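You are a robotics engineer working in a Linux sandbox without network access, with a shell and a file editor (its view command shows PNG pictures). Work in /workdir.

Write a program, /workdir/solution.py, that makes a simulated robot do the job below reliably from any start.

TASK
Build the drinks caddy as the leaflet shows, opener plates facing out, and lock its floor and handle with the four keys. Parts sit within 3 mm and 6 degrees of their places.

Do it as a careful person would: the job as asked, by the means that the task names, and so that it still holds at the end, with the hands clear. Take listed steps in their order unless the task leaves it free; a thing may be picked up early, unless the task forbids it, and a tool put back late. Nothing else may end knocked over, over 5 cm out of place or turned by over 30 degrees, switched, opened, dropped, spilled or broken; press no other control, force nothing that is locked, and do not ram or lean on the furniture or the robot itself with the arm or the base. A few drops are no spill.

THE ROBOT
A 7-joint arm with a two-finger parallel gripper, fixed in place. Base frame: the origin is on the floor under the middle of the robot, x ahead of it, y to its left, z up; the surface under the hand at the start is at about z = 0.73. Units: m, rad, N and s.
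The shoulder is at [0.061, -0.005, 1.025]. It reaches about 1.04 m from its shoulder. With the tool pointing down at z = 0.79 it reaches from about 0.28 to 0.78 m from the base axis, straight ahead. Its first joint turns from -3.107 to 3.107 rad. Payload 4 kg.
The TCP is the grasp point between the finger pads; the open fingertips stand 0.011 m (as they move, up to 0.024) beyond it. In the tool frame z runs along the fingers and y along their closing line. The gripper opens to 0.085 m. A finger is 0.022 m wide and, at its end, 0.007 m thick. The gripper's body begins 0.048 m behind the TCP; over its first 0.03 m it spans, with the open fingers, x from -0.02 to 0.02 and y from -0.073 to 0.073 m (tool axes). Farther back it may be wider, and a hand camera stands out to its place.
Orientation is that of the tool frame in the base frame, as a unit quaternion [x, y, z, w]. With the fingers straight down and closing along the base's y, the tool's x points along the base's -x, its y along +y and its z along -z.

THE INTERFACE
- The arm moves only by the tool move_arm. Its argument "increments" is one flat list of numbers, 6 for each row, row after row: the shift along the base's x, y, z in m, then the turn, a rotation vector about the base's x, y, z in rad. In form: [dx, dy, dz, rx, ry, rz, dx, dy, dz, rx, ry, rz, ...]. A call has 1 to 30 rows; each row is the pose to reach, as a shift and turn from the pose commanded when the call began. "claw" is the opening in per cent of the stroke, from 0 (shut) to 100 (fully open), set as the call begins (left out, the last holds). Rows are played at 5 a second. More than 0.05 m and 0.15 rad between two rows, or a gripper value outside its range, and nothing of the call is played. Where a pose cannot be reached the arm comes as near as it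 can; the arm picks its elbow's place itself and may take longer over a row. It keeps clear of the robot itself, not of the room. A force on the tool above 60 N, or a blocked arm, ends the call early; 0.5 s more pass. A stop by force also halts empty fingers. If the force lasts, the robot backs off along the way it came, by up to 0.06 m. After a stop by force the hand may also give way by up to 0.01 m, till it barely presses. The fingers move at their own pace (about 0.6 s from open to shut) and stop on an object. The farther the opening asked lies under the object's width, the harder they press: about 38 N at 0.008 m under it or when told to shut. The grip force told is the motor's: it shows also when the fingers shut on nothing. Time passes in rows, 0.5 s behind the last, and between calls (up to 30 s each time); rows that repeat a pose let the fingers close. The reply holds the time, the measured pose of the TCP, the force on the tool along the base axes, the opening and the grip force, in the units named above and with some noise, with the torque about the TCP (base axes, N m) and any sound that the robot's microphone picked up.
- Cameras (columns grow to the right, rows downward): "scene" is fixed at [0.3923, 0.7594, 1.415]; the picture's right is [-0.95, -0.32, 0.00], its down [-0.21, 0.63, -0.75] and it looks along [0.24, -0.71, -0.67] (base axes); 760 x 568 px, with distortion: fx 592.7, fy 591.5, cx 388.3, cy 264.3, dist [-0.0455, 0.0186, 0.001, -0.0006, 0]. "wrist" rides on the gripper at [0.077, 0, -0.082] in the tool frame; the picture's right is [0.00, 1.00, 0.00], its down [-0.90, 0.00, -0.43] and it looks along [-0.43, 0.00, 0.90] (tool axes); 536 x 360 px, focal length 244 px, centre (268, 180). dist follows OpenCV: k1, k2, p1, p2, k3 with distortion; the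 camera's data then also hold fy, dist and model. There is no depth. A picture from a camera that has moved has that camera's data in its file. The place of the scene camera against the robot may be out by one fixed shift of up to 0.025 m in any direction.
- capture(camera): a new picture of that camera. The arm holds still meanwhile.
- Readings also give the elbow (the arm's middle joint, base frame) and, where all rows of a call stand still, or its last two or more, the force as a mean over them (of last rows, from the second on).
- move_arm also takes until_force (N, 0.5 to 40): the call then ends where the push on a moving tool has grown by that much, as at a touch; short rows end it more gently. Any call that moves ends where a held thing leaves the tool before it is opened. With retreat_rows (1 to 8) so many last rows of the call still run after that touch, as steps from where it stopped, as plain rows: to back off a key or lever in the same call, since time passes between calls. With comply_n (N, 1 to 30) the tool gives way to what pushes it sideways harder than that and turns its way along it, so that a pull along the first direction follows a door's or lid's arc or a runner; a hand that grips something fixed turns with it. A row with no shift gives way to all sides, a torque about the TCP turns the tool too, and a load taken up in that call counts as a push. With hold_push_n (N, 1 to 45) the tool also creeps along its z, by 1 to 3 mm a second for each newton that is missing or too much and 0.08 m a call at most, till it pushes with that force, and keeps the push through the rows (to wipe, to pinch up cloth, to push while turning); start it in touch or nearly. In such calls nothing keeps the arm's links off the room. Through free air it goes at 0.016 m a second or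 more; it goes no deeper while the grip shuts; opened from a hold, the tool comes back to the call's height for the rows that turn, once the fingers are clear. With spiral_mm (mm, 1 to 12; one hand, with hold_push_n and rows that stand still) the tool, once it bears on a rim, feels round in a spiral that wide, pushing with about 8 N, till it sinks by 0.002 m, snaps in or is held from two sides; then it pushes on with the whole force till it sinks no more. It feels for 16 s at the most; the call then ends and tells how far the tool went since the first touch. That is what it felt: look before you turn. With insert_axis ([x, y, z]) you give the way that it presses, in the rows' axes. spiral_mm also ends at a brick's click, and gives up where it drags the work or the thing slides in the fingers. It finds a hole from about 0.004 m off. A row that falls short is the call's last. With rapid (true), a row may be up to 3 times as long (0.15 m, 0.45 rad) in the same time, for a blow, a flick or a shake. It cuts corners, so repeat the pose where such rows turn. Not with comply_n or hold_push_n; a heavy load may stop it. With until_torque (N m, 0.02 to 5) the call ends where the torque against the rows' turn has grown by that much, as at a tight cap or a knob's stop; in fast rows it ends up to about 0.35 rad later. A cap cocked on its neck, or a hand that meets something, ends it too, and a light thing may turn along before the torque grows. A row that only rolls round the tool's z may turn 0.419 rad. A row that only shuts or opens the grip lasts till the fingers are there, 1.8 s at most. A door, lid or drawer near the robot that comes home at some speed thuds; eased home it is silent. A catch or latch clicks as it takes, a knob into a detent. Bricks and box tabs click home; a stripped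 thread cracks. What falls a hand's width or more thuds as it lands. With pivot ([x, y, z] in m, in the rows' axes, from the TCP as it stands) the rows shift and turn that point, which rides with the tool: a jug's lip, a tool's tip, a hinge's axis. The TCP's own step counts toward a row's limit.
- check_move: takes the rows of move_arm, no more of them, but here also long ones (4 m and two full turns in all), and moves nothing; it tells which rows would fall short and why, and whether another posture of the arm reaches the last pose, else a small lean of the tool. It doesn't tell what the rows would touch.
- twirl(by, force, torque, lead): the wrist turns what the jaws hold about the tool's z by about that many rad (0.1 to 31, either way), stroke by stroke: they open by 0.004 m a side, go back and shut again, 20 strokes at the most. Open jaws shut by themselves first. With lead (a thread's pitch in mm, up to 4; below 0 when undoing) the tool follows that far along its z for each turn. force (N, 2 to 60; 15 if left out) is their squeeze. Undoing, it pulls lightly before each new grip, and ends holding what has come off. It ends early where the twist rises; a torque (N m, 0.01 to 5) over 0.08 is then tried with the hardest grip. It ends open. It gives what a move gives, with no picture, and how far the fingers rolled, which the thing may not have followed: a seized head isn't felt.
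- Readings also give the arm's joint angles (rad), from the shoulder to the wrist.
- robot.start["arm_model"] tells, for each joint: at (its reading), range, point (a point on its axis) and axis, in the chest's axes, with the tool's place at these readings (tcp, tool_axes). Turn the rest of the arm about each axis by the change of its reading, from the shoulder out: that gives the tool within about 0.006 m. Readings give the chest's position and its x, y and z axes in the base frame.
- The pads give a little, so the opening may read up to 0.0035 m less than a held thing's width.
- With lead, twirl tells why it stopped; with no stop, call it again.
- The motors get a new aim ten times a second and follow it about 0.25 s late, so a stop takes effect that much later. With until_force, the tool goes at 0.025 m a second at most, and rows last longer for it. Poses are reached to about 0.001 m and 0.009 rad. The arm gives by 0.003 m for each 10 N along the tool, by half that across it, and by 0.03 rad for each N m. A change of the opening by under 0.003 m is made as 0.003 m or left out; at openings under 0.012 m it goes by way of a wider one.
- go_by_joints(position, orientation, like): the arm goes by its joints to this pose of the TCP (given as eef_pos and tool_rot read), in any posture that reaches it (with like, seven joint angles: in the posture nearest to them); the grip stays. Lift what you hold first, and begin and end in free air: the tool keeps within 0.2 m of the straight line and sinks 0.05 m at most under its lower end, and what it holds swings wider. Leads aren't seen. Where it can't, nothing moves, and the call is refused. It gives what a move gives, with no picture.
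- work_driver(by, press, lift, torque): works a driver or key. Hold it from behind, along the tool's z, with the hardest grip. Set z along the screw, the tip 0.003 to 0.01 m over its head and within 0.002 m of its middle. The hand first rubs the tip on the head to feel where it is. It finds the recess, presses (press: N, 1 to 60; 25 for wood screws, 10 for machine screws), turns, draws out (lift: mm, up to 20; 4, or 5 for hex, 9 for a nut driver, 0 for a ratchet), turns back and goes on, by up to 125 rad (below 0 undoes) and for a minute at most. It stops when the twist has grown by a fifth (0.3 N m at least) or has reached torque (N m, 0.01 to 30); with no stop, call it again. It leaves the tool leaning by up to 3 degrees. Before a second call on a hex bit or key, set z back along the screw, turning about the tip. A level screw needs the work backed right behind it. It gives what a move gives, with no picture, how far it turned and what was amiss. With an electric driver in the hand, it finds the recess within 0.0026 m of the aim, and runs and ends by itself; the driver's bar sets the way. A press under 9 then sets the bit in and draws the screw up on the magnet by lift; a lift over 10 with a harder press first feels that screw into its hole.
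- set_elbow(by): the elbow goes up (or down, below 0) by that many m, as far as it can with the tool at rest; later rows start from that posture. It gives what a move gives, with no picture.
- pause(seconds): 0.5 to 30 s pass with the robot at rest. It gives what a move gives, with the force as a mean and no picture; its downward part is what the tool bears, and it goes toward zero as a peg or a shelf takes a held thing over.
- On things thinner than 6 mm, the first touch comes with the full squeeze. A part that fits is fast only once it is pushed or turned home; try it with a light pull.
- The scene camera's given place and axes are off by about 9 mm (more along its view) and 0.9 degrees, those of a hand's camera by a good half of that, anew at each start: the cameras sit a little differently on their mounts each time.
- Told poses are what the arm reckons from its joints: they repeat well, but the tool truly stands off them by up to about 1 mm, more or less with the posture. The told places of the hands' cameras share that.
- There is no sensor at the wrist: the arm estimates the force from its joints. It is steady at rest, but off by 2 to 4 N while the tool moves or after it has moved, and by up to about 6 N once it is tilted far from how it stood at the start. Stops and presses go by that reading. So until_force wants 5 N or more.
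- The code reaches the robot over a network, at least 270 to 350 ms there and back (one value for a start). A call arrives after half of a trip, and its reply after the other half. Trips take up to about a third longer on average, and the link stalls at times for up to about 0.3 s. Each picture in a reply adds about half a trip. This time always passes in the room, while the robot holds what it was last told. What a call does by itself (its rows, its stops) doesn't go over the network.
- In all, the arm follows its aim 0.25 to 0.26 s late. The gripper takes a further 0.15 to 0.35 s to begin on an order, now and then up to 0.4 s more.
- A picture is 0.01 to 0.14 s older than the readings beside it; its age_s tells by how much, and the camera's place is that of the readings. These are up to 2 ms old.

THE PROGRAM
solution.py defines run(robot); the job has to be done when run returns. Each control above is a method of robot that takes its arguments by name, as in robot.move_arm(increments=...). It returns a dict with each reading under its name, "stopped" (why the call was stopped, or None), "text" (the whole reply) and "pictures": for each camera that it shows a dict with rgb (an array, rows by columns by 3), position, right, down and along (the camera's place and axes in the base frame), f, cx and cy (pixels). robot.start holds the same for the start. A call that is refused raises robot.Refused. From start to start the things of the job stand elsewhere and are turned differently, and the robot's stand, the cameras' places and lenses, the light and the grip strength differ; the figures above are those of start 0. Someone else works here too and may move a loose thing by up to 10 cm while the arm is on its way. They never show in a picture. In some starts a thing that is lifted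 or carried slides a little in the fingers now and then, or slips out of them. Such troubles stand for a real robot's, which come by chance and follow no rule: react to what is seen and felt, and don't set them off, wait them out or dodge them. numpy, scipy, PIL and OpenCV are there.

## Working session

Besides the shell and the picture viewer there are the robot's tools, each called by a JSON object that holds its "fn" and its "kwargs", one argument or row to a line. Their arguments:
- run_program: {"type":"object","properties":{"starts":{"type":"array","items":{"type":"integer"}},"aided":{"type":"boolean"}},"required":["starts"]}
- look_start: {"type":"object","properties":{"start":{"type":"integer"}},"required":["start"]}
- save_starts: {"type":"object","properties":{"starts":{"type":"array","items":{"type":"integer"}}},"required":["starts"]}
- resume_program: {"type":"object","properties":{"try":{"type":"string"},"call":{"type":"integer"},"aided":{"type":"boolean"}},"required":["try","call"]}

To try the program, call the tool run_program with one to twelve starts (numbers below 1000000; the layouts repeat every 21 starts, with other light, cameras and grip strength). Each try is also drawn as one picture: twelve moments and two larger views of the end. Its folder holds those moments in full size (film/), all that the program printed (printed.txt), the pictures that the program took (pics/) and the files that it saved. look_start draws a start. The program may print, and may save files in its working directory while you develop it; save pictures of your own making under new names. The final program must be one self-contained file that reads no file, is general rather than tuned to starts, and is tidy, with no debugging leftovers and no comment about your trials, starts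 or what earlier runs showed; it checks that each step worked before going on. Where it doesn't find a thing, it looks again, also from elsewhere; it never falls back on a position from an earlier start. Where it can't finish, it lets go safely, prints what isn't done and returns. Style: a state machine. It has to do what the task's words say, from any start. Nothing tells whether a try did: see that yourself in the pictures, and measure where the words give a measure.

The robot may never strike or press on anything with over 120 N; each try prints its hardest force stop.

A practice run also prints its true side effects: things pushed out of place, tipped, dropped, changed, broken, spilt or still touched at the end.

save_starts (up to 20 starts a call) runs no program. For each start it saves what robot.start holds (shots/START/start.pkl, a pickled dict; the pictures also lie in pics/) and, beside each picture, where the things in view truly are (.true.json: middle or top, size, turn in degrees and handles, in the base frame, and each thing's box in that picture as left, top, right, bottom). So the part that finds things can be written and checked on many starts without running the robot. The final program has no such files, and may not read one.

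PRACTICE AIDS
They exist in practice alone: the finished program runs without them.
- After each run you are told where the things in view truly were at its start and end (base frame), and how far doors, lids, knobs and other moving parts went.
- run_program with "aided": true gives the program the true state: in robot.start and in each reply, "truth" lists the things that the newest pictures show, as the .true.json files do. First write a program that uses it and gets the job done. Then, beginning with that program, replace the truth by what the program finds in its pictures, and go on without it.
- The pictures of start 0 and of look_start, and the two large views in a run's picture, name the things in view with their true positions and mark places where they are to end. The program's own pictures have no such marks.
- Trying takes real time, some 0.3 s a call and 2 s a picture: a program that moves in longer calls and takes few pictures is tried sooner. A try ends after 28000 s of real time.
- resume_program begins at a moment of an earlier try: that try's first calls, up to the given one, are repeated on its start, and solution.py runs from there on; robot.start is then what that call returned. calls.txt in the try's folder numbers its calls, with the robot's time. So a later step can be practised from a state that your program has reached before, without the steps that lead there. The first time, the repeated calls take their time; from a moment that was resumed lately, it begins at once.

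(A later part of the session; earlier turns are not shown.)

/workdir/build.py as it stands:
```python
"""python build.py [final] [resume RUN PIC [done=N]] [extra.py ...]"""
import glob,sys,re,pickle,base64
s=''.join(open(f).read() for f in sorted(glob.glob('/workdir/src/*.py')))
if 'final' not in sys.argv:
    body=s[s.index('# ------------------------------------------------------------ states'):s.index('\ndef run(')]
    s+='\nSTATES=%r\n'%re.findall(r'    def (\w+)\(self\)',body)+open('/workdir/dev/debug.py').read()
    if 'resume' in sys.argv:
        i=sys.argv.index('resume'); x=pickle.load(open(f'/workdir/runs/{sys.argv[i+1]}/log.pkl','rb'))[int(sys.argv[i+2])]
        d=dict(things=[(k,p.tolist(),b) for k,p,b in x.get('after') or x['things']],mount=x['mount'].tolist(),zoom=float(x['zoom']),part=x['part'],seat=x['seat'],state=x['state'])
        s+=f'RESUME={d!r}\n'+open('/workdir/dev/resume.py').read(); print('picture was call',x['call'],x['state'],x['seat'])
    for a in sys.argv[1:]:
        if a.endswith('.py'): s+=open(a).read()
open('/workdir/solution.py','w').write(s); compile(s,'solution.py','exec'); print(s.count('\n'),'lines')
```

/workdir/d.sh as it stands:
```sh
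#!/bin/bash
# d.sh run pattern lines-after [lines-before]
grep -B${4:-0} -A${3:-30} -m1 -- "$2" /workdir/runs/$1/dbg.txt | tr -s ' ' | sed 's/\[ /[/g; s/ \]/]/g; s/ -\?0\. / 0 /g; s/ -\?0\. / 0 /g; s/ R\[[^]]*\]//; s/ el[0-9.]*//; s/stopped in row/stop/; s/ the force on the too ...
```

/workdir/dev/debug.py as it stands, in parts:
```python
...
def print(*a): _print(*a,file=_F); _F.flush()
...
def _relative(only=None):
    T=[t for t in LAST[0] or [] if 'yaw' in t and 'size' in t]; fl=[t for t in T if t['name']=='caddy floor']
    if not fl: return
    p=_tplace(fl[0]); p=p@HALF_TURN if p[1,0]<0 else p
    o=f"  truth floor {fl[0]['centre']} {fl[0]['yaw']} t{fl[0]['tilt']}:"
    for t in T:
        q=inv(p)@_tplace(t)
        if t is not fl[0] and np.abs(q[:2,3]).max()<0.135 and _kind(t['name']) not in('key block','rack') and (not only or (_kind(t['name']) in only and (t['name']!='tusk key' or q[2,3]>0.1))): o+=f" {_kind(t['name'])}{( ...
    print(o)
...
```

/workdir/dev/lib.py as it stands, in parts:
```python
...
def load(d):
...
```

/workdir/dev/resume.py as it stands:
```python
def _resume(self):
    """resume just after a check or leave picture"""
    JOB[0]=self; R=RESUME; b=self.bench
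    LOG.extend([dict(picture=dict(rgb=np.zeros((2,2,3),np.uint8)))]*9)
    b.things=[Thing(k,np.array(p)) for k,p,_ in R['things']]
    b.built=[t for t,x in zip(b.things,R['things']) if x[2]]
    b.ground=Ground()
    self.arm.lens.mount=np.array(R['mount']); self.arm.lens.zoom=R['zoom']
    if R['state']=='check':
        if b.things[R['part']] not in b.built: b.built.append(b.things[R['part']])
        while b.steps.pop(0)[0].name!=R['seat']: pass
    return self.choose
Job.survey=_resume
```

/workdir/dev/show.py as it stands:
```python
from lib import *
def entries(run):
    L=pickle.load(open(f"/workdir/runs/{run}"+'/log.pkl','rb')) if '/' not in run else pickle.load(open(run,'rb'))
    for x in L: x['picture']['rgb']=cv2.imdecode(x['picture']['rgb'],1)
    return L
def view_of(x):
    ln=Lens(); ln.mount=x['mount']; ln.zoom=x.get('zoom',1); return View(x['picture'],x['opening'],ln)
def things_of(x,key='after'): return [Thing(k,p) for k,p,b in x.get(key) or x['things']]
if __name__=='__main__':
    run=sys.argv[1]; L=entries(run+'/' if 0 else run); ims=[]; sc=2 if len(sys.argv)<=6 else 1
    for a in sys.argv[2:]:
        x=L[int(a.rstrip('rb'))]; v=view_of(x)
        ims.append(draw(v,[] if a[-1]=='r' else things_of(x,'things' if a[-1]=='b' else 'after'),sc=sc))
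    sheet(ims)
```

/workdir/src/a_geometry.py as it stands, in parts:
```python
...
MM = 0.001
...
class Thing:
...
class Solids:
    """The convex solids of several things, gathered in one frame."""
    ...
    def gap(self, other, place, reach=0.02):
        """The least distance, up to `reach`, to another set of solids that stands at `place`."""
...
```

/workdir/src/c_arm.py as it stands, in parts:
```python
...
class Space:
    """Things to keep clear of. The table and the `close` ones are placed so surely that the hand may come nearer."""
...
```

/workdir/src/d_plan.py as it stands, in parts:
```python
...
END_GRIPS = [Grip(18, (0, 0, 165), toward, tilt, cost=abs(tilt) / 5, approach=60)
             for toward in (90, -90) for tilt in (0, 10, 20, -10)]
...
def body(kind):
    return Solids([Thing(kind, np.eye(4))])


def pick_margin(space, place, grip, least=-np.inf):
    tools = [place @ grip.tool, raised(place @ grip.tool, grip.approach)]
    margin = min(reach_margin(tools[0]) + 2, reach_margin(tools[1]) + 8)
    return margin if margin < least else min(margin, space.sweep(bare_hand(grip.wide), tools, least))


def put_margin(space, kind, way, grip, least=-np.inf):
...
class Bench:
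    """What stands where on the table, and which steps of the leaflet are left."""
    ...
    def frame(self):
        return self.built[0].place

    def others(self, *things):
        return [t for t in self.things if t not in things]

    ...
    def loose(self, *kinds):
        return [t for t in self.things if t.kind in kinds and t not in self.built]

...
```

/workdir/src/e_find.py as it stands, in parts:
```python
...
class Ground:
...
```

```bash
cd /workdir; ./d.sh 021_start114 "!! trouble in recover" 0 5; echo; ./d.sh 021_start107 "!! trouble in recover" 0 4; echo;  ./d.sh 021_start109 "== right end" 24 | tail -17; echo; ./d.sh 021_start111 "??" 3 9; cd dev; python show.py 021_start115 62 63
```

```text
[88] picture 27
[89] 151s m1 [-0.3 0.1 0.0 0.2 -0.2 -0.0] -> [0.625, -0.1698, 1.0441] F[1.2, 3.3, 2.8] w30.4 
[90] 153s m8 [0.1 319.8 0.0 -0.2 0.2 0.] -> [0.6252, 0.1497, 1.0439] F[1.3, 0.8, 1.5] w30.4 
[91] picture 28
[92] 156s m7 [-40.0 300.0 0.1 0.0 -0.0 0.0] -> [0.6073, 0.2853, 1.0448] F[1.3, 1.0, 1.6] w30.4 
!! trouble in recover : the arm did not get to its pose (None)

[66] 128s m11 [-0.0 320.0 -0.0 0.0 -0.0 -0.0] -> [0.6246, 0.1497, 1.0439] F[-0.4, -1.5, 0.9] w28.1 
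?? tusk key is 5 mm off the model: [0.635, 0.15, 1.019] yaw -180.0 tilt 6
[67] picture 19
[68] 131s m11 [-39.8 300.0 0.1 0.0 -0.0 0.0] -> [0.6068, 0.2866, 1.0446] F[0.5, -1.3, 1.2] w28.1 
!! trouble in recover : the arm did not get to its pose (None)

[85] 148s m12 [0. 0 -60. 0 0 0.] u12 -> [0.5764, -0.0236, 0.9271] F[-0.3, -0.4, 0.5] w36.4 
[86] 150s m1 [0. 0 0 0 0 0.] c0 -> [0.5764, -0.0234, 0.9275] F[-0.3, -0.1, 0.8] w18.0 
lift
[87] 152s m3 [0. 0 35. 0 0 -0.] -> [0.5763, -0.0231, 0.9627] F[0.3, 0.8, -2.6] w18.0 
carry
[88] 152s m1 [-0.0 -0.0 20.2 0 0 -0.0] -> [0.5758, -0.0233, 0.9824] F[0.3, 0.4, -3.0] w18.0 
[89] 154s m5 [-14.0 132.6 0.0 0.1 0.0 4.5] -> [0.5622, 0.1098, 0.9823] F[-0.7, 0.3, -3.8] w18.0 
?? caddy end is 34 mm off the model: [0.565, 0.11, 0.866] yaw -82.0 tilt 0
?? tusk key is 51 mm off the model: [0.602, 0.096, 0.736] yaw 29.0 tilt 90
[90] picture 24
slid? 0.4 0.7 [0.8 0.1 30.6 -0.0 -9.9 0.0]
refit_hold end x1 score 0.7 n135 off [0.8 0.1 30.6 -0.0 -9.9 0.0]
[91] 157s m2 [-8.5 -1.0 -1.6 1.3 -9.8 0.0] -> [0.5538, 0.1083, 0.9814] F[-0.3, -0.5, -2.5] w18.0 
stand_end
?? caddy end is 21 mm off the model: [0.576, 0.112, 0.867] yaw -82.0 tilt 10
?? tusk key is 51 mm off the model: [0.602, 0.096, 0.736] yaw 29.0 tilt 90
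[92] picture 25

[44] 79s m1 [-0.8 0.2 0.0 0.0 -0.0 -0.6] -> [0.477, 0.45, 0.9876] F[1.3, -1.3, -0.2] w35.4 
take
[45] 83s m12 [0. 0 -60. 0 0 0.] u12 -> [0.477, 0.4501, 0.9273] F[0.0, 0.2, 0.3] w35.4 
[46] 84s m1 [0. 0 0 0 0 0.] c0 -> [0.4769, 0.4501, 0.9277] F[0.1, 0.3, 0.6] w18.0 
lift
[47] 86s m3 [0. 0 35. 0 0 -0.] -> [0.4766, 0.4502, 0.9621] F[-1.0, -0.2, -4.0] w18.0 
carry
[48] 87s m1 [-0.3 0.0 19.7 -0.0 0.0 0.0] -> [0.476, 0.4502, 0.9818] F[0.7, -0.6, -3.1] w18.0 
[49] 89s m7 [77.4 -166.8 0.0 0.1 0 7.6] -> [0.5532, 0.2838, 0.9826] F[-1.0, 2.3, -3.8] w18.0 
?? caddy end is 28 mm off the model: [0.554, 0.283, 0.872] yaw 93.0 tilt 0
?? tusk key is 55 mm off the model: [0.593, 0.329, 0.736] yaw -93.0 tilt 90
?? tusk key is 21 mm off the model: [0.411, 0.345, 0.736] yaw 45.0 tilt 90
[50] picture 14
```

View /workdir/pics/a.png

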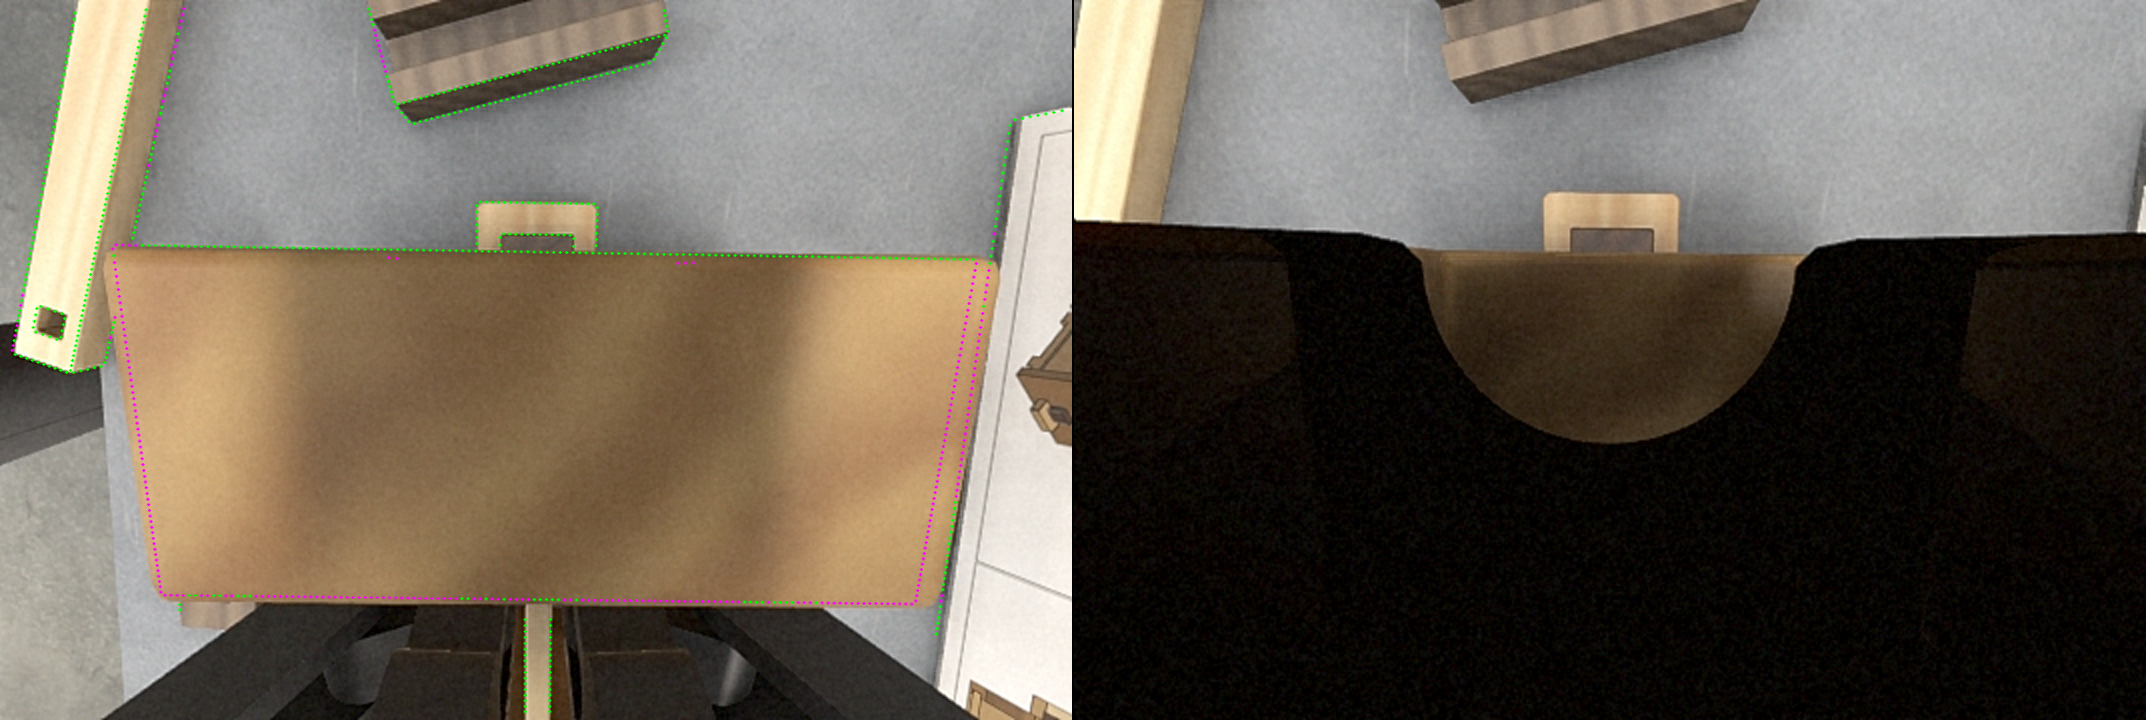

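```bash
cd /workdir; tail -3 runs/021_start114/calls.txt | cut -c1-200; ./d.sh 021_start106 "== handle:" 70 | grep -E "truth|hole|gone|retry|short" | sed 's/truth floor//' ; cd dev; cat > x8.py <<'E'
from show import *
def bench_at(run,i,done):
    L=pickle.load(open(f'/workdir/runs/{run}/log.pkl','rb')); x=L[i]; b=Bench(); A=x.get('after') or x['things']
    b.things=[Thing(k,p) for k,p,_ in A]; b.built=[t for t,a in zip(b.things,A) if a[2]]
    if x['state']=='check' and b.things[x['part']] not in b.built: b.built.append(b.things[x['part']])
    b.steps=b.steps[done:]; b.ground=Ground(); b.site=b.frame; return b,L
if __name__=='__main__':
  for run in ('021_start114','021_start111'):
    L=pickle.load(open(f'/workdir/runs/{run}/log.pkl','rb')); i=[k for k,x in enumerate(L) if x['state']=='check'][0]
    b,_=bench_at(run,i,1); part=b.loose('end')[0]; sp=Space(b.others(part),b.built)
    print(run,'pick',[round(float(pick_margin(Space(b.others(part)),part.place,g)),1) for g in END_GRIPS])
    for seat in b.steps[0]:
        way=[b.frame@p for p in seat.way]; print('put',[round(float(put_margin(sp,'end',way,g)),1) for g in END_GRIPS], [(t.kind,round(float(min(Solids([t]).gap(body('end'),p) for p in way)/MM),1)) for t in b.others(part,*b.built) if min(Solids([t]).gap(body('end'),p) for p in way)<0.01])
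E
python x8.py
```

```text
113 191.2 s move_arm
114 191.6 s capture
115 193.8 s move_arm
 [0.56, 0.069, 0.742] -104.0 t0: end[79, -1, 0]/0/t0 end[-78, 0, 0]/-180/t0 handle[-77, -1, 172]/179/t0
hole 0.8 131 [-0.4 0.0 -0.3 -0.0 0.6 0.1]
 [0.56, 0.069, 0.742] -104.0 t0: end[79, -1, 0]/0/t0 end[-78, 0, 0]/-180/t0 handle[-47, 0, 173]/179/t0
hole 0.8 317 [0.8 -0.0 -0.4 0 0.1 0.0]
enter_hole
 [0.561, 0.07, 0.742] -104.0 t0: end[84, -1, 0]/0/t4 end[-77, 0, 0]/-180/t0 handle[-30, 0, 171]/-180/t1
hole 0.8 284 [-0.1 0.1 0.1 0 3.8 0.0]
gone 2.4 lean 12.3
!! retry the handle does not go in
 [0.561, 0.07, 0.742] -104.0 t0: end[79, -1, 0]/0/t1 end[-77, 0, 0]/-180/t0 handle[-48, -1, 171]/-180/t1
hole 0.8 273 [-0.1 -0.2 -0.2 -0.0 1.0 -0.0]
enter_hole
 [0.561, 0.071, 0.742] -104.0 t0: end[82, -1, 0]/0/t3 end[-77, 0, 0]/179/t0 handle[-31, 0, 172]/-180/t0
hole 0.9 292 [-0.0 0.2 -0.1 -0.0 3.0 -0.0]
gone 4.2 lean 9.7
!! retry the handle does not go in
 [0.561, 0.071, 0.742] -104.0 t0: end[73, 0, 1]/0/t3 end[-79, 0, 0]/-180/t0 handle[-49, 0, 173]/-180/t0
hole 0.8 238 [3.0 0.3 0.2 -0.0 -3.0 -0.1]
 [0.561, 0.071, 0.742] -104.0 t0: end[74, -1, 0]/0/t2 end[-78, 0, 0]/-180/t0 handle[-46, 0, 172]/-180/t0
hole 0.8 242 [-0.1 -0.3 -0.3 -0.0 -2.2 -0.0]
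enter_hole
021_start114 pick [15.0, 15.0, 15.0, 15.0, 2.1, -0.7, -2.8, 5.5]
put [0.7, 0.7, 0.7, 0.7, -22.8, -23.0, -23.2, -22.5] [('rack', 0.7)]
put [-4.8, -4.8, -4.8, -4.8, -22.8, -23.0, -23.2, -22.5] [('rack', -4.8)]
021_start111 pick [15.0, 15.0, 15.0, 15.0, -15.3, -16.1, -16.7, -14.3]
put [2.4, 2.4, 2.4, 2.4, -24.9, -24.9, -24.9, -24.9] [('rack', 2.4)]
put [-12.7, -12.7, -12.7, -12.7, -12.7, -12.7, -12.7, -12.7] [('rack', -12.7)]
```

```bash
cd /workdir; wc -l src/*.py dev/*.py build.py; cat src/a_geometry.py
```

```text
   329 src/a_geometry.py
   256 src/b_vision.py
   194 src/c_arm.py
   307 src/d_plan.py
    38 src/e_find.py
   507 src/f_job.py
    42 dev/cal0.py
    86 dev/debug.py
     6 dev/ed.py
    42 dev/lib.py
    15 dev/m1.py
    20 dev/m2.py
   100 dev/mock.py
    10 dev/mont.py
    13 dev/resume.py
    14 dev/show.py
     9 dev/t1.py
    16 dev/t2.py
    22 dev/t3.py
    11 dev/t4.py
    10 dev/t_cal.py
    11 dev/t_cal2.py
    10 dev/t_gap.py
    18 dev/t_handle.py
    15 dev/t_map.py
    28 dev/t_plan.py
    12 dev/t_route.py
    37 dev/v0.py
     5 dev/v1.py
    27 dev/x1.py
    47 dev/x2.py
    52 dev/x3.py
    12 dev/x4.py
    11 dev/x5.py
    17 dev/x6.py
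    18 dev/x7.py
    13 dev/x8.py
    43 dev/xbase.py
    13 build.py
  2436 total
from copy import copy
from functools import lru_cache

import cv2
import numpy as np
from scipy.ndimage import gaussian_filter1d
from scipy.spatial.transform import Rotation

MM = 0.001
DEG = np.pi / 180
TABLE = 0.73


# ---------------------------------------------------------------- poses

def turn(vector):
    return Rotation.from_rotvec(vector).as_matrix()


def pose(position=(0, 0, 0), rotation=None):
    out = np.eye(4)
    out[:3, 3] = position
    if rotation is not None:
        out[:3, :3] = rotation
    return out


def shift(x=0.0, y=0.0, z=0.0):
    """A translation given in millimetres."""
    return pose((x * MM, y * MM, z * MM))


def spin(x=0.0, y=0.0, z=0.0):
    """A rotation vector given in degrees."""
    return pose(rotation=turn(np.array([x, y, z]) * DEG))


def on_table(x, y, yaw):
    return pose((x, y, TABLE), turn([0, 0, yaw]))


def inv(a):
    return pose(-a[:3, :3].T @ a[:3, 3], a[:3, :3].T)


def apply(a, points):
    return np.asarray(points) @ a[:3, :3].T + a[:3, 3]


def from_step(step):
    return pose(step[:3], turn(step[3:6]))


def to_step(a):
    return np.r_[a[:3, 3], Rotation.from_matrix(a[:3, :3]).as_rotvec()]


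def step_between(a, b):
    """Shift and turn, in base axes, that lead from pose a to pose b."""
    return np.r_[b[:3, 3] - a[:3, 3], Rotation.from_matrix(b[:3, :3] @ a[:3, :3].T).as_rotvec()]


def stepped(a, step):
    return pose(a[:3, 3] + step[:3], turn(step[3:]) @ a[:3, :3])


def apart(a, b):
    """Distance in millimetres and angle in degrees between two poses."""
    step = step_between(a, b)
    return np.linalg.norm(step[:3]) / MM, np.linalg.norm(step[3:]) / DEG


def heading(a):
    return np.arctan2(a[1, 0], a[0, 0])


def levelled(a, height=TABLE):
    """The upright pose at a given height that is nearest to a."""
    return pose((a[0, 3], a[1, 3], height), turn([0, 0, heading(a)]))


def wrap(angle):
    return (angle + np.pi) % (2 * np.pi) - np.pi


def between(a, b, length, angle):
    """Evenly spaced poses after a, up to and including b."""
    step = step_between(a, b)
    count = int(np.ceil(max(np.linalg.norm(step[:3]) / length, np.linalg.norm(step[3:]) / angle, 1)))
    return [stepped(a, step * (k + 1) / count) for k in range(count)]


# ---------------------------------------------------------------- shapes

def rectangle(u0, u1, v0, v1):
    return [(u0, v0), (u1, v0), (u1, v1), (u0, v1)]


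def mirrored(half):
    """A whole outline from its right half, which is listed from bottom to top."""
    return list(half) + [(-u, v) for u, v in half[::-1]]


class Shape:
    """Convex solids for hiding and collisions, and the edges that a camera can see.

    Outlines are in millimetres, counter-clockwise in the two axes that follow `axis`."""

    def __init__(self):
        self.solids, self.edges = [], []

    @staticmethod
    def _lift(axis, flat, height):
        return np.roll(np.r_[height, flat], axis)

    def solid(self, axis, outline, low, high, spacing=7.0):
        ring = cv2.convexHull(np.array(outline, np.float32))[:, 0].astype(float)
        up = self._lift(axis, (0, 0), 1.0)
        planes, points = [np.r_[up, high * MM], np.r_[-up, -low * MM]], []
        for a, b in zip(ring, np.roll(ring, -1, 0)):
            normal = np.array([b[1] - a[1], a[0] - b[0]]) / np.linalg.norm(b - a)
            planes.append(np.r_[self._lift(axis, normal, 0), normal @ a * MM])
            for p, q in (((a, low), (b, low)), ((a, high), (b, high)), ((a, low), (a, high))):
                p, q = self._lift(axis, *p), self._lift(axis, *q)
                points.append(np.linspace(p, q, int(np.linalg.norm(q - p) / spacing) + 2) * MM)
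        self.solids.append((np.array(planes), np.vstack(points)))
        return self

    def edge(self, a, b, face, other):
        self.edges.append((np.array(a) * MM, np.array(b) * MM, face, other))
        return self

    def rim(self, axis, outline, low, high, faces=(-1, 1), corners=True):
        """The edges of an extruded outline; a clockwise outline is a hole."""
        ring = np.array(outline, float)
        up = self._lift(axis, (0, 0), 1.0)
        runs = np.roll(ring, -1, 0) - ring
        normals = [self._lift(axis, np.array([r[1], -r[0]]) / np.linalg.norm(r), 0) for r in runs]
        for k, a in enumerate(ring):
            for face in faces:
                level = high if face > 0 else low
                self.edge(self._lift(axis, a, level), self._lift(axis, a + runs[k], level), face * up, normals[k])
            bend = np.cross(normals[k - 1], normals[k]) @ up
            if corners and bend > 0.25:
                self.edge(self._lift(axis, a, low), self._lift(axis, a, high), normals[k - 1], normals[k])
        return self

    def hole(self, axis, outline, low, high):
        return self.rim(axis, outline[::-1], low, high, corners=False)

    def block(self, axis, outline, low, high):
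        return self.solid(axis, outline, low, high).rim(axis, outline, low, high)


def floor_shape():
    """Origin on the table under the middle; x runs along the tenons."""
    shape = Shape().solid(2, rectangle(-68, 68, -80, 80), 12, 24).solid(2, rectangle(-112, 112, -25, 25), 12, 24)
    shape.solid(2, rectangle(-62, 62, -76, 76), 0, 12)
    shape.rim(2, mirrored([(68, -80), (68, -25), (112, -25), (112, 25), (68, 25), (68, 80)]), 12, 24)
    for x in (-92.5, 92.5):
        shape.hole(2, rectangle(x - 6.1, x + 6.1, -6.1, 6.1), 12, 24)
    return shape


def end_shape():
    """Origin in the middle of the foot; the opener plate faces +x, the grooves -x."""
    peak = [(64, 100), (28, 201), (20, 212)]
    shape = Shape().solid(0, rectangle(-80, 80, 0, 100), -9, 9).solid(0, mirrored(peak), -9, 9)
    shape.solid(0, rectangle(-17, 17, 116, 150), 9, 11.5)
    shape.rim(0, mirrored([(80, 0), (80, 100)] + peak), -9, 9)
    shape.hole(0, rectangle(-13.7, 13.7, 172.3, 191.7), -9, 9)
    return shape


def board_shape(thickness, half):
    """A standing board: x across its faces, y along it, origin in the middle of its foot."""
    length, height = np.max(half, 0)
    shape = Shape().solid(0, rectangle(-length, length, 0, height), -thickness / 2, thickness / 2)
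    return shape.rim(0, mirrored(half), -thickness / 2, thickness / 2)


def handle_shape():
    shape = Shape().block(2, rectangle(-112, 112, -13, 13), 0, 18)
    for x in (-92.5, 92.5):
        shape.hole(2, rectangle(x - 6.1, x + 6.1, -6.1, 6.1), 0, 18)
    return shape


def key_shape():
    """Origin at the tip of the shank; the head is long in y."""
    shape = Shape().solid(0, rectangle(-14, 14, 22, 42), -5.5, 5.5, 4).solid(0, rectangle(-5.5, 5.5, 0, 22), -5.5, 5.5, 4)
    shape.rim(0, rectangle(-14, 14, 22, 42), -5.5, 5.5)
    for x in (-1, 1):
        for y in (-1, 1):
            shape.edge((5.5 * x, 5.5 * y, 2), (5.5 * x, 5.5 * y, 22), np.array([x, 0, 0]), np.array([0, y, 0]))
    return shape


def key_block_shape():
    shape = Shape().block(2, rectangle(-88, 88, -18, 18), 0, 24)
    for x in (-66, -22, 22, 66):
        shape.hole(2, rectangle(x - 6.3, x + 6.3, -6.3, 6.3), 0, 24)
    return shape


def leaflet_shape():
    """Origin in the middle of the lower edge; the sheet leans back toward +x."""
    shape = Shape().solid(1, [(0, 0), (265, 186), (0, 193)], -210, 210, 12)
    face, back = np.array([-0.819, 0, 0.574]), np.array([0.819, 0, -0.574])
    corners = [(0, -210, 0), (0, 210, 0), (186, 210, 265), (186, -210, 265)]
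    for a, b in zip(corners, corners[1:] + corners[:1]):
        shape.edge(a, b, face, back)
    return shape


SHAPES = {
    "floor": floor_shape(),
    "end": end_shape(),
    "side": board_shape(8, [(75, 0), (75, 72), (3.5, 72), (3.5, 48)]),
    "cross divider": board_shape(6, [(67.5, 0), (67.5, 24), (76.5, 24), (76.5, 0), (84, 0), (84, 48), (3.5, 48), (3.5, 24)]),
    "short divider": board_shape(6, [(3.5, 24), (3.5, 0), (67, 0), (67, 48)]),
    "handle": handle_shape(),
    "key": key_shape(),
    "rack": Shape().block(2, rectangle(-73.5, 73.5, -55, 55), 0, 26),
    "key block": key_block_shape(),
    "leaflet": leaflet_shape(),
}
RACK_SLOTS = {"end": shift(-52, 0, 8), "side": shift(4, 0, 8), "divider": shift(56, 0, 8)}


class Thing:
    def __init__(self, kind, place, shape=None):
        self.kind, self.place, self.shape = kind, place, shape or SHAPES[kind]


class Solids:
    """The convex solids of several things, gathered in one frame."""

    def __init__(self, things):
        self.planes, self.points = [], []
        for thing in things:
            for planes, points in thing.shape.solids:
                normals = planes[:, :3] @ thing.place[:3, :3].T
                self.planes.append(np.c_[normals, planes[:, 3] + normals @ thing.place[:3, 3]])
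                self.points.append(apply(thing.place, points))
        self.cloud = np.vstack(self.points + [np.zeros((0, 3))])
        self.low = np.array([p.min(0) for p in self.points]).reshape(-1, 3)
        self.high = np.array([p.max(0) for p in self.points]).reshape(-1, 3)

    def hide(self, points, eye, grow):
        """Which points lie behind a solid, seen from the eye."""
        if not self.planes or not len(points):
            return np.zeros(len(points), bool)
        planes = np.vstack(self.planes)
        first = np.cumsum([0] + [len(p) for p in self.planes[:-1]])
        height = points @ planes[:, :3].T - planes[:, 3] - grow
        slope = (eye - points) @ planes[:, :3].T
        slope[np.abs(slope) < 1e-9] = 1e-9
        cross = -height / slope
        enter = np.maximum.reduceat(np.where(slope < 0, cross, 0), first, 1)
        leave = np.minimum.reduceat(np.where(slope > 0, cross, 1), first, 1)
        return (np.maximum(enter, 0) < np.minimum(leave, 1)).any(1)

    def gap(self, other, place, reach=0.02):
        """The least distance, up to `reach`, to another set of solids that stands at `place`."""
        best = reach
        if not self.planes:
            return best
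        middle = apply(place, (other.low + other.high) / 2)
        half = (other.high - other.low) / 2 @ np.abs(place[:3, :3]).T
        spread = np.maximum(self.low[:, None] - (middle + half), (middle - half) - self.high[:, None]).max(2)
        back = inv(place)
        for i, k in zip(*np.nonzero(spread < reach)):
            if spread[i, k] < best:
                for planes, points in ((self.planes[i], apply(place, other.points[k])),
                                       (other.planes[k], apply(back, self.points[i]))):
                    best = min(best, (points @ planes[:, :3].T - planes[:, 3]).max(1).min())
        return best


# ---------------------------------------------------------------- the hand

FULL_OPENING = 85.2
CAMERA_MOUNT = pose((0.0769, 0, -0.0803), turn([0, -25.5 * DEG, 0]) @ turn([0, 0, np.pi / 2]))


def finger_swing(opening):
    """How far the finger links are swung in, and how far the tips stand beyond the TCP (mm)."""
    out = 37 - (FULL_OPENING - opening) / 2
    return np.arcsin(37 / 57.5) - np.arcsin(out / 57.5), np.sqrt(57.5 ** 2 - out ** 2) - 33


def hand_shape(opening):
    swing, tip = finger_swing(opening)
    half = opening / 2
    knuckle = (30.6 + 31.5 * np.cos(swing) + 4.1 * np.sin(swing), -83.5 + 31.5 * np.sin(swing) - 4.1 * np.cos(swing))
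    octagon = np.array([(np.cos(a), np.sin(a)) for a in (np.arange(8) + 0.5) * np.pi / 4]) * 1.08
    shape = Shape()
    for side in (-1, 1):
        def sided(outline):
            return np.array(outline) * (side, 1)

        def links(pivots):
            return sided(np.vstack([np.array(p) + 6.3 * octagon for p in pivots]))

        shape.solid(0, sided(rectangle(half, half + 7, tip - 38, tip)), -11, 11, 4)
        shape.solid(0, sided(rectangle(half + 6, half + 14, tip - 38, tip - 8)), -11, 11, 5)
        shape.solid(0, links([(half + 7.5, tip - 42), (half + 25.5, tip - 46), knuckle, (30.6, -83.5)]), -14, 14)
        shape.solid(0, links([(half + 7.5, tip - 44.5), (13.2, -77.5)]), -19.5, 19.5)
    shape.solid(0, [(-22, -63), (22, -63), (40, -82), (40, -100), (-40, -100), (-40, -82)], -20, 20)
    shape.solid(2, 39 * octagon, -190, -96, 10).solid(2, 48 * octagon, -350, -190, 20)
    shape.solid(2, rectangle(-55, -33, -18, 18), -124, -83)
    shape.solid(1, [(-90, 63), (-80, 90), (-108, 102), (-135, 40), (-124, 38)], -16, 16)
    shape.solid(2, rectangle(35, 80, -49, 49), -168, -135, 10)
    for side in (-1, 1):
        inner, ahead, back = np.array([0, -side, 0]), np.array([0, 0, 1]), np.array([-1, 0, 0])
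        shape.edge((-10, side * half, tip), (10, side * half, tip), inner, ahead)
        shape.edge((-11, side * half, tip - 2), (-11, side * half, tip - 30), inner, back)
        shape.edge((11, side * (half + 0.5), tip), (11, side * (half + 6), tip), -back, ahead)
    return shape


def grasp(point, toward, tilt, roll=0.0, opening=28.0):
    """The tool's pose over an upright part, with the middle of the fingertips at `point` (mm).

    The camera stands toward the bearing `toward`; `tilt` swings the fingertips to the camera's
    side and `roll` swings them along the closing line (all in degrees)."""
    return (shift(*point) @ spin(z=toward) @ spin(y=-tilt) @ spin(x=180 + roll)
            @ shift(z=-finger_swing(opening)[1]))
```

```bash
cd /workdir; cat src/b_vision.py
```

```text
# ---------------------------------------------------------------- pictures and edge fitting

class Lens:
    """Corrections to the hand camera's told pose and focal length."""

    def __init__(self):
        self.mount, self.zoom = np.eye(4), 1.0


class View:
    """One picture of the hand camera."""

    def __init__(self, picture, opening, lens):
        self.rgb = picture["rgb"].astype(np.float32)
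        axes = np.c_[picture["right"], picture["down"], picture["along"]]
        self.told = pose(picture["position"], Rotation.from_matrix(axes).as_matrix())
        self.tool = self.told @ inv(CAMERA_MOUNT)
        self.focal, self.centre = picture["f"], np.array([picture["cx"], picture["cy"]])
        self.hand = Thing("hand", self.tool, hand_shape(opening))
        self.hand_solids = Solids([self.hand])
        self.hand_solids.planes = self.hand_solids.planes[:9]
        self.lens = lens

    @property
    def camera(self):
        return self.told @ self.lens.mount

    def project(self, points):
        local = apply(inv(self.camera), points)
        return local[:, :2] / np.maximum(local[:, 2:], 1e-3) * self.focal * self.lens.zoom + self.centre

    def inside(self, pixels, border=3):
        size = np.array(self.rgb.shape[1::-1])
        return ((pixels > border) & (pixels < size - 1 - border)).all(1)

    def sees(self, points, others=None):
        eye = self.camera[:3, 3]
        seen = self.inside(self.project(points))
        seen[seen] = ~self.hand_solids.hide(points[seen], eye, 1.2 * MM)
        if others is not None:
            seen[seen] = ~others.hide(points[seen], eye, -0.4 * MM)
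        return seen

    def read(self, pixels, image=None):
        """The picture's values at a two-dimensional array of pixel positions."""
        pixels = pixels.astype(np.float32)
        return cv2.remap(self.rgb if image is None else image, pixels[..., 0], pixels[..., 1],
                         cv2.INTER_LINEAR, borderMode=cv2.BORDER_REPLICATE)


class Samples:
    """Points on the visible edges of some things, with the picture's contrast across each."""

    STEP, GAMMA = 0.5, 2.4

    def __init__(self, view, things, others, reach, spacing=3.0):
        self.view, self.reach = view, reach
        play = (0.3 if len(things) > 1 else 0.1) * MM
        eye = view.camera[:3, 3]
        points, runs, labels = [np.zeros((0, 3))], [np.zeros((0, 3))], [np.zeros(0, int)]
        for thing in things:
            local_eye = apply(inv(thing.place), eye)
            for a, b, face, other in thing.shape.edges:
                if max(face @ (local_eye - a), other @ (local_eye - a)) <= 0:
                    continue
                ends = apply(thing.place, [a, b])
                length = min(np.linalg.norm(np.subtract(*view.project(ends))), 400)
                if length > 4:
                    along = np.linspace(1.8 / length, 1 - 1.8 / length, max(int(length / spacing), 1))
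                    points.append(ends[0] + along[:, None] * (ends[1] - ends[0]))
                    runs.append(np.tile((b - a) @ thing.place[:3, :3].T / np.linalg.norm(b - a), (len(along), 1)))
                    labels.append(np.full(len(along), len(labels)))
        points, runs, labels = np.vstack(points), np.vstack(runs), np.concatenate(labels)
        if things[0].kind == "hand":
            seen = view.inside(view.project(points))
        else:
            seen = view.sees(points, Solids(things))
            seen[seen] = ~others.hide(points[seen], eye, 0.2 * MM)
        self.points, labels = points[seen], labels[seen]
        self.count = len(self.points)
        if not self.count:
            return
        self.pixels = view.project(self.points)
        tangent = view.project(self.points + runs[seen] * MM) - self.pixels
        tangent /= np.linalg.norm(tangent, axis=1, keepdims=True)
        self.normal = tangent[:, ::-1] * (1, -1)
        self.weight = 1 / np.maximum(np.bincount(labels)[labels] / 6, 1) / self._crowding(tangent, labels)
        self.play = play * view.focal / np.linalg.norm(self.points - eye, axis=1)
        self._scan(tangent)

    def _crowding(self, tangent, labels):
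        """Parallel edges that lie close together in the picture disturb each other."""
        offset = self.pixels[None] - self.pixels[:, None]
        across = np.abs((offset * self.normal[:, None]).sum(2))
        along = np.abs((offset * tangent[:, None]).sum(2))
        near = (across < 2.8) & (along < 3) & (labels[None] != labels[:, None]) & (np.abs(tangent @ tangent.T) > 0.9)
        return np.where(near.any(1), 6.0, 1.0)

    def _scan(self, tangent):
        self.offsets = np.arange(-self.reach - 3, self.reach + 3.01, self.STEP)
        line = self.pixels[:, None] + self.offsets[None, :, None] * self.normal[:, None]
        colour = sum(self.view.read(line + k * tangent[:, None]) for k in (-1.2, 0, 1.2)) / 3
        level = gaussian_filter1d(colour.mean(2), 2 / self.STEP, axis=1, mode="nearest")
        self.contrast = self._steepness(colour) / (level + 40)
        sharp = self._steepness(255 * (colour / 255) ** self.GAMMA)
        left, middle, right = sharp[:, :-2], sharp[:, 1:-1], sharp[:, 2:]
        peak = (middle > left) & (middle >= right) & (self.contrast[:, 1:-1] > 0.022)
        self.peak_at = self.offsets[1:-1] + self.STEP * 0.5 * (left - right) / np.minimum(left - 2 * middle + right, -1e-6)
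        self.peak_size = np.where(peak, np.minimum(self.contrast[:, 1:-1] / 0.09, 1.0), 0)

    def _steepness(self, colour):
        slope = gaussian_filter1d(colour, 0.7 / self.STEP, axis=1, order=1, mode="nearest") / self.STEP
        return np.linalg.norm(2 * slope - slope.mean(2, keepdims=True), axis=2) / np.sqrt(3)

    def camera_motion(self):
        """Pixels of movement across the edges for a movement of the points in the camera's frame."""
        local = apply(inv(self.view.camera), self.points)
        scale = self.view.focal / local[:, 2:]
        return local, np.c_[self.normal, -(self.normal * local[:, :2]).sum(1) / local[:, 2]] * scale

    def motion(self, frame):
        """The same for a step (shift and turn) of the things in the axes of `frame`."""
        gradient = self.camera_motion()[1] @ self.view.camera[:3, :3].T @ frame[:3, :3]
        return np.c_[gradient, np.cross(apply(inv(frame), self.points), gradient)]

    def lens_motion(self):
        """The same for a step of the camera on its mount and a change of its focal length."""
        local, gradient = self.camera_motion()
        return np.c_[-gradient, -np.cross(local, gradient), ((self.pixels - self.view.centre) * self.normal).sum(1)]

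    def match(self, predicted, width):
        """For each sample the edge nearest to its predicted offset, and the trust in it."""
        trust = self.peak_size * np.exp(-0.5 * (self.peak_at - predicted[:, None]) ** 2 / (width ** 2 + self.play[:, None] ** 2))
        best = trust.argmax(1)
        rows = np.arange(self.count)
        return self.peak_at[rows, best], trust[rows, best]

    def votes(self, motion, steps):
        """How well each of many steps lays the samples on edges."""
        support = np.minimum(self.contrast / 0.09, 1.0)
        support = support - 0.5 * gaussian_filter1d(support, 2.5 / self.STEP, axis=1, mode="nearest")
        index = np.rint((motion @ steps.T - self.offsets[0]) / self.STEP).astype(int)
        index = np.clip(index, 0, len(self.offsets) - 1)
        return np.sqrt(self.weight) @ np.take_along_axis(support, index, 1)


def solve(groups, motions, prior, start, widths):
    """Robust least squares for a step that lays the samples on the picture's edges.

    `prior` holds the step's standard deviations, `start` the part of it already taken."""
    step = np.zeros(len(prior))
    for width in widths:
        normal = np.diag(1 / prior ** 2)
        right = -start / prior ** 2
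        for group, motion in zip(groups, motions):
            found, trust = group.match(motion @ step, width)
            weighted = motion.T * (trust * group.weight / (0.25 ** 2 + 4 * group.play ** 2))
            normal = normal + weighted @ motion
            right = right + weighted @ found
        step = np.linalg.solve(normal, right)
    return step


class Fit:
    """Lays a rigid group of things on the edges in some pictures, beginning from the step `seed`.

    `prior` gives how far the group may be off, in the axes of `frame` (mm and degrees);
    `search` maps up to three of these six freedoms to a range that is tried throughout."""

    UNIT = np.array([MM] * 3 + [DEG] * 3)

    def __init__(self, views, things, others, frame, prior, search=None, seed=(0,) * 6):
        self.views, self.things, self.others, self.frame = views, things, others, frame
        self.score, self.count, self.move = 0.0, 0, np.eye(4)
        self._advance(np.array(seed) * self.UNIT)
        if search:
            self._search(search)
        taken = np.zeros(6)
        for widths in ((1.5, 1.2, 1.0), (0.9, 0.7, 0.6, 0.6)):
            groups = self._sample(3)
            if not groups:
                return
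            motions = [g.motion(self.move @ frame) for g in groups]
            step = solve(groups, motions, np.array(prior) * self.UNIT, taken, widths)
            taken += step
            self._advance(step)
        hits = [g.match(m @ step, 0.8)[1] > 0.2 for g, m in zip(groups, motions)]
        weights = np.sqrt(np.concatenate([g.weight for g in groups]))
        self.count = len(weights)
        self.score = weights @ np.concatenate(hits) / (weights.sum() + 1)

    @property
    def offset(self):
        """The whole step in millimetres and degrees."""
        return to_step(inv(self.frame) @ self.move @ self.frame) / self.UNIT

    def moved(self):
        return [Thing(t.kind, from_step(to_step(self.move @ t.place)), t.shape) for t in self.things]

    def adopt(self):
        """Moves things that stand on the table to their new places, at the heights they had."""
        for thing, moved in zip(self.things, self.moved()):
            step = step_between(thing.place, moved.place) * (1, 1, 0, 0, 0, 1)
            thing.place = from_step(to_step(stepped(thing.place, step)))

    def _advance(self, step):
        self.move = self.move @ self.frame @ from_step(step) @ inv(self.frame)

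    def _sample(self, reach, spacing=3.0):
        groups = [Samples(view, self.moved(), self.others, reach, spacing) for view in self.views]
        return [g for g in groups if g.count]

    def _search(self, search):
        groups, frame = self._sample(1, 5.0), self.move @ self.frame
        if not groups:
            return
        speed = np.percentile(np.abs(np.vstack([g.motion(frame) for g in groups])), 90, axis=0) * self.UNIT
        spans = {axis: span * speed[axis] for axis, span in search.items()}
        lines = [np.linspace(-span, span, 2 * int(np.clip(np.ceil(spans[axis]), 1, 12)) + 1) * self.UNIT[axis]
                 for axis, span in search.items()]
        steps = np.zeros((np.prod([len(line) for line in lines]), 6))
        steps[:, list(search)] = np.stack(np.meshgrid(*lines), -1).reshape(-1, len(lines))
        groups = self._sample(int(min(sum(spans.values()), 45)) + 1, 5.0)
        self._advance(steps[sum(g.votes(g.motion(frame), steps) for g in groups).argmax()])


def fit_on_table(views, things, others, seeds=((0,) * 6,)):
    """The best fit of things that can only have slid and turned on the table."""
    frame, others = levelled(things[0].place), Solids(others)
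    prior = [4, 4, 0.1 if things[0].kind == "key" else 0.5, 0.03, 0.03, 3]
    fits = [Fit(views, things, others, frame, prior, search, seed) for seed in seeds for search in (None, {0: 6, 1: 6, 5: 4})]
    return max(fits, key=lambda fit: fit.score - 0.04 * (fit is not fits[0]))


def calibrate(views, floor, others):
    """Corrects the views' lens and the floor's place together; returns the share of edges met."""
    prior = np.r_[np.array([5, 5, 9, 1, 1, 1]) * Fit.UNIT, 0.005, np.array([30, 30, 0.15, 0.05, 0.05, 10]) * Fit.UNIT]
    lens, others = views[0].lens, Solids(others)
    total = np.r_[to_step(lens.mount), lens.zoom - 1, np.zeros(6)]
    for reach, widths in ((12, (6, 5, 4, 3)), (6, (3, 2, 1.5)), (3, (1.2, 0.8)), (3, (0.7, 0.6, 0.6))):
        groups = [g for g in (Samples(view, [floor], others, reach) for view in views) if g.count]
        motions = [np.c_[g.lens_motion(), g.motion(floor.place)] for g in groups]
        step = solve(groups, motions, prior, total, widths)
        total += step
        floor.place = floor.place @ from_step(step[7:])
        lens.mount, lens.zoom = from_step(total[:6]), 1 + total[6]
    floor.place = levelled(floor.place)
    return np.mean(np.concatenate([g.match(m @ step, 0.8)[1] > 0.2 for g, m in zip(groups, motions)]))


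def centre_fingers(views):
    """Shifts the lens sideways so that the fingers are seen where they are."""
    fits = [Fit([view], [view.hand], None, view.tool, [0.01, 3, 0.01, 0.01, 0.01, 0.01], {1: 3}) for view in views]
    views[0].lens.mount = shift(-np.median([fit.offset[1] for fit in fits])) @ views[0].lens.mount
```

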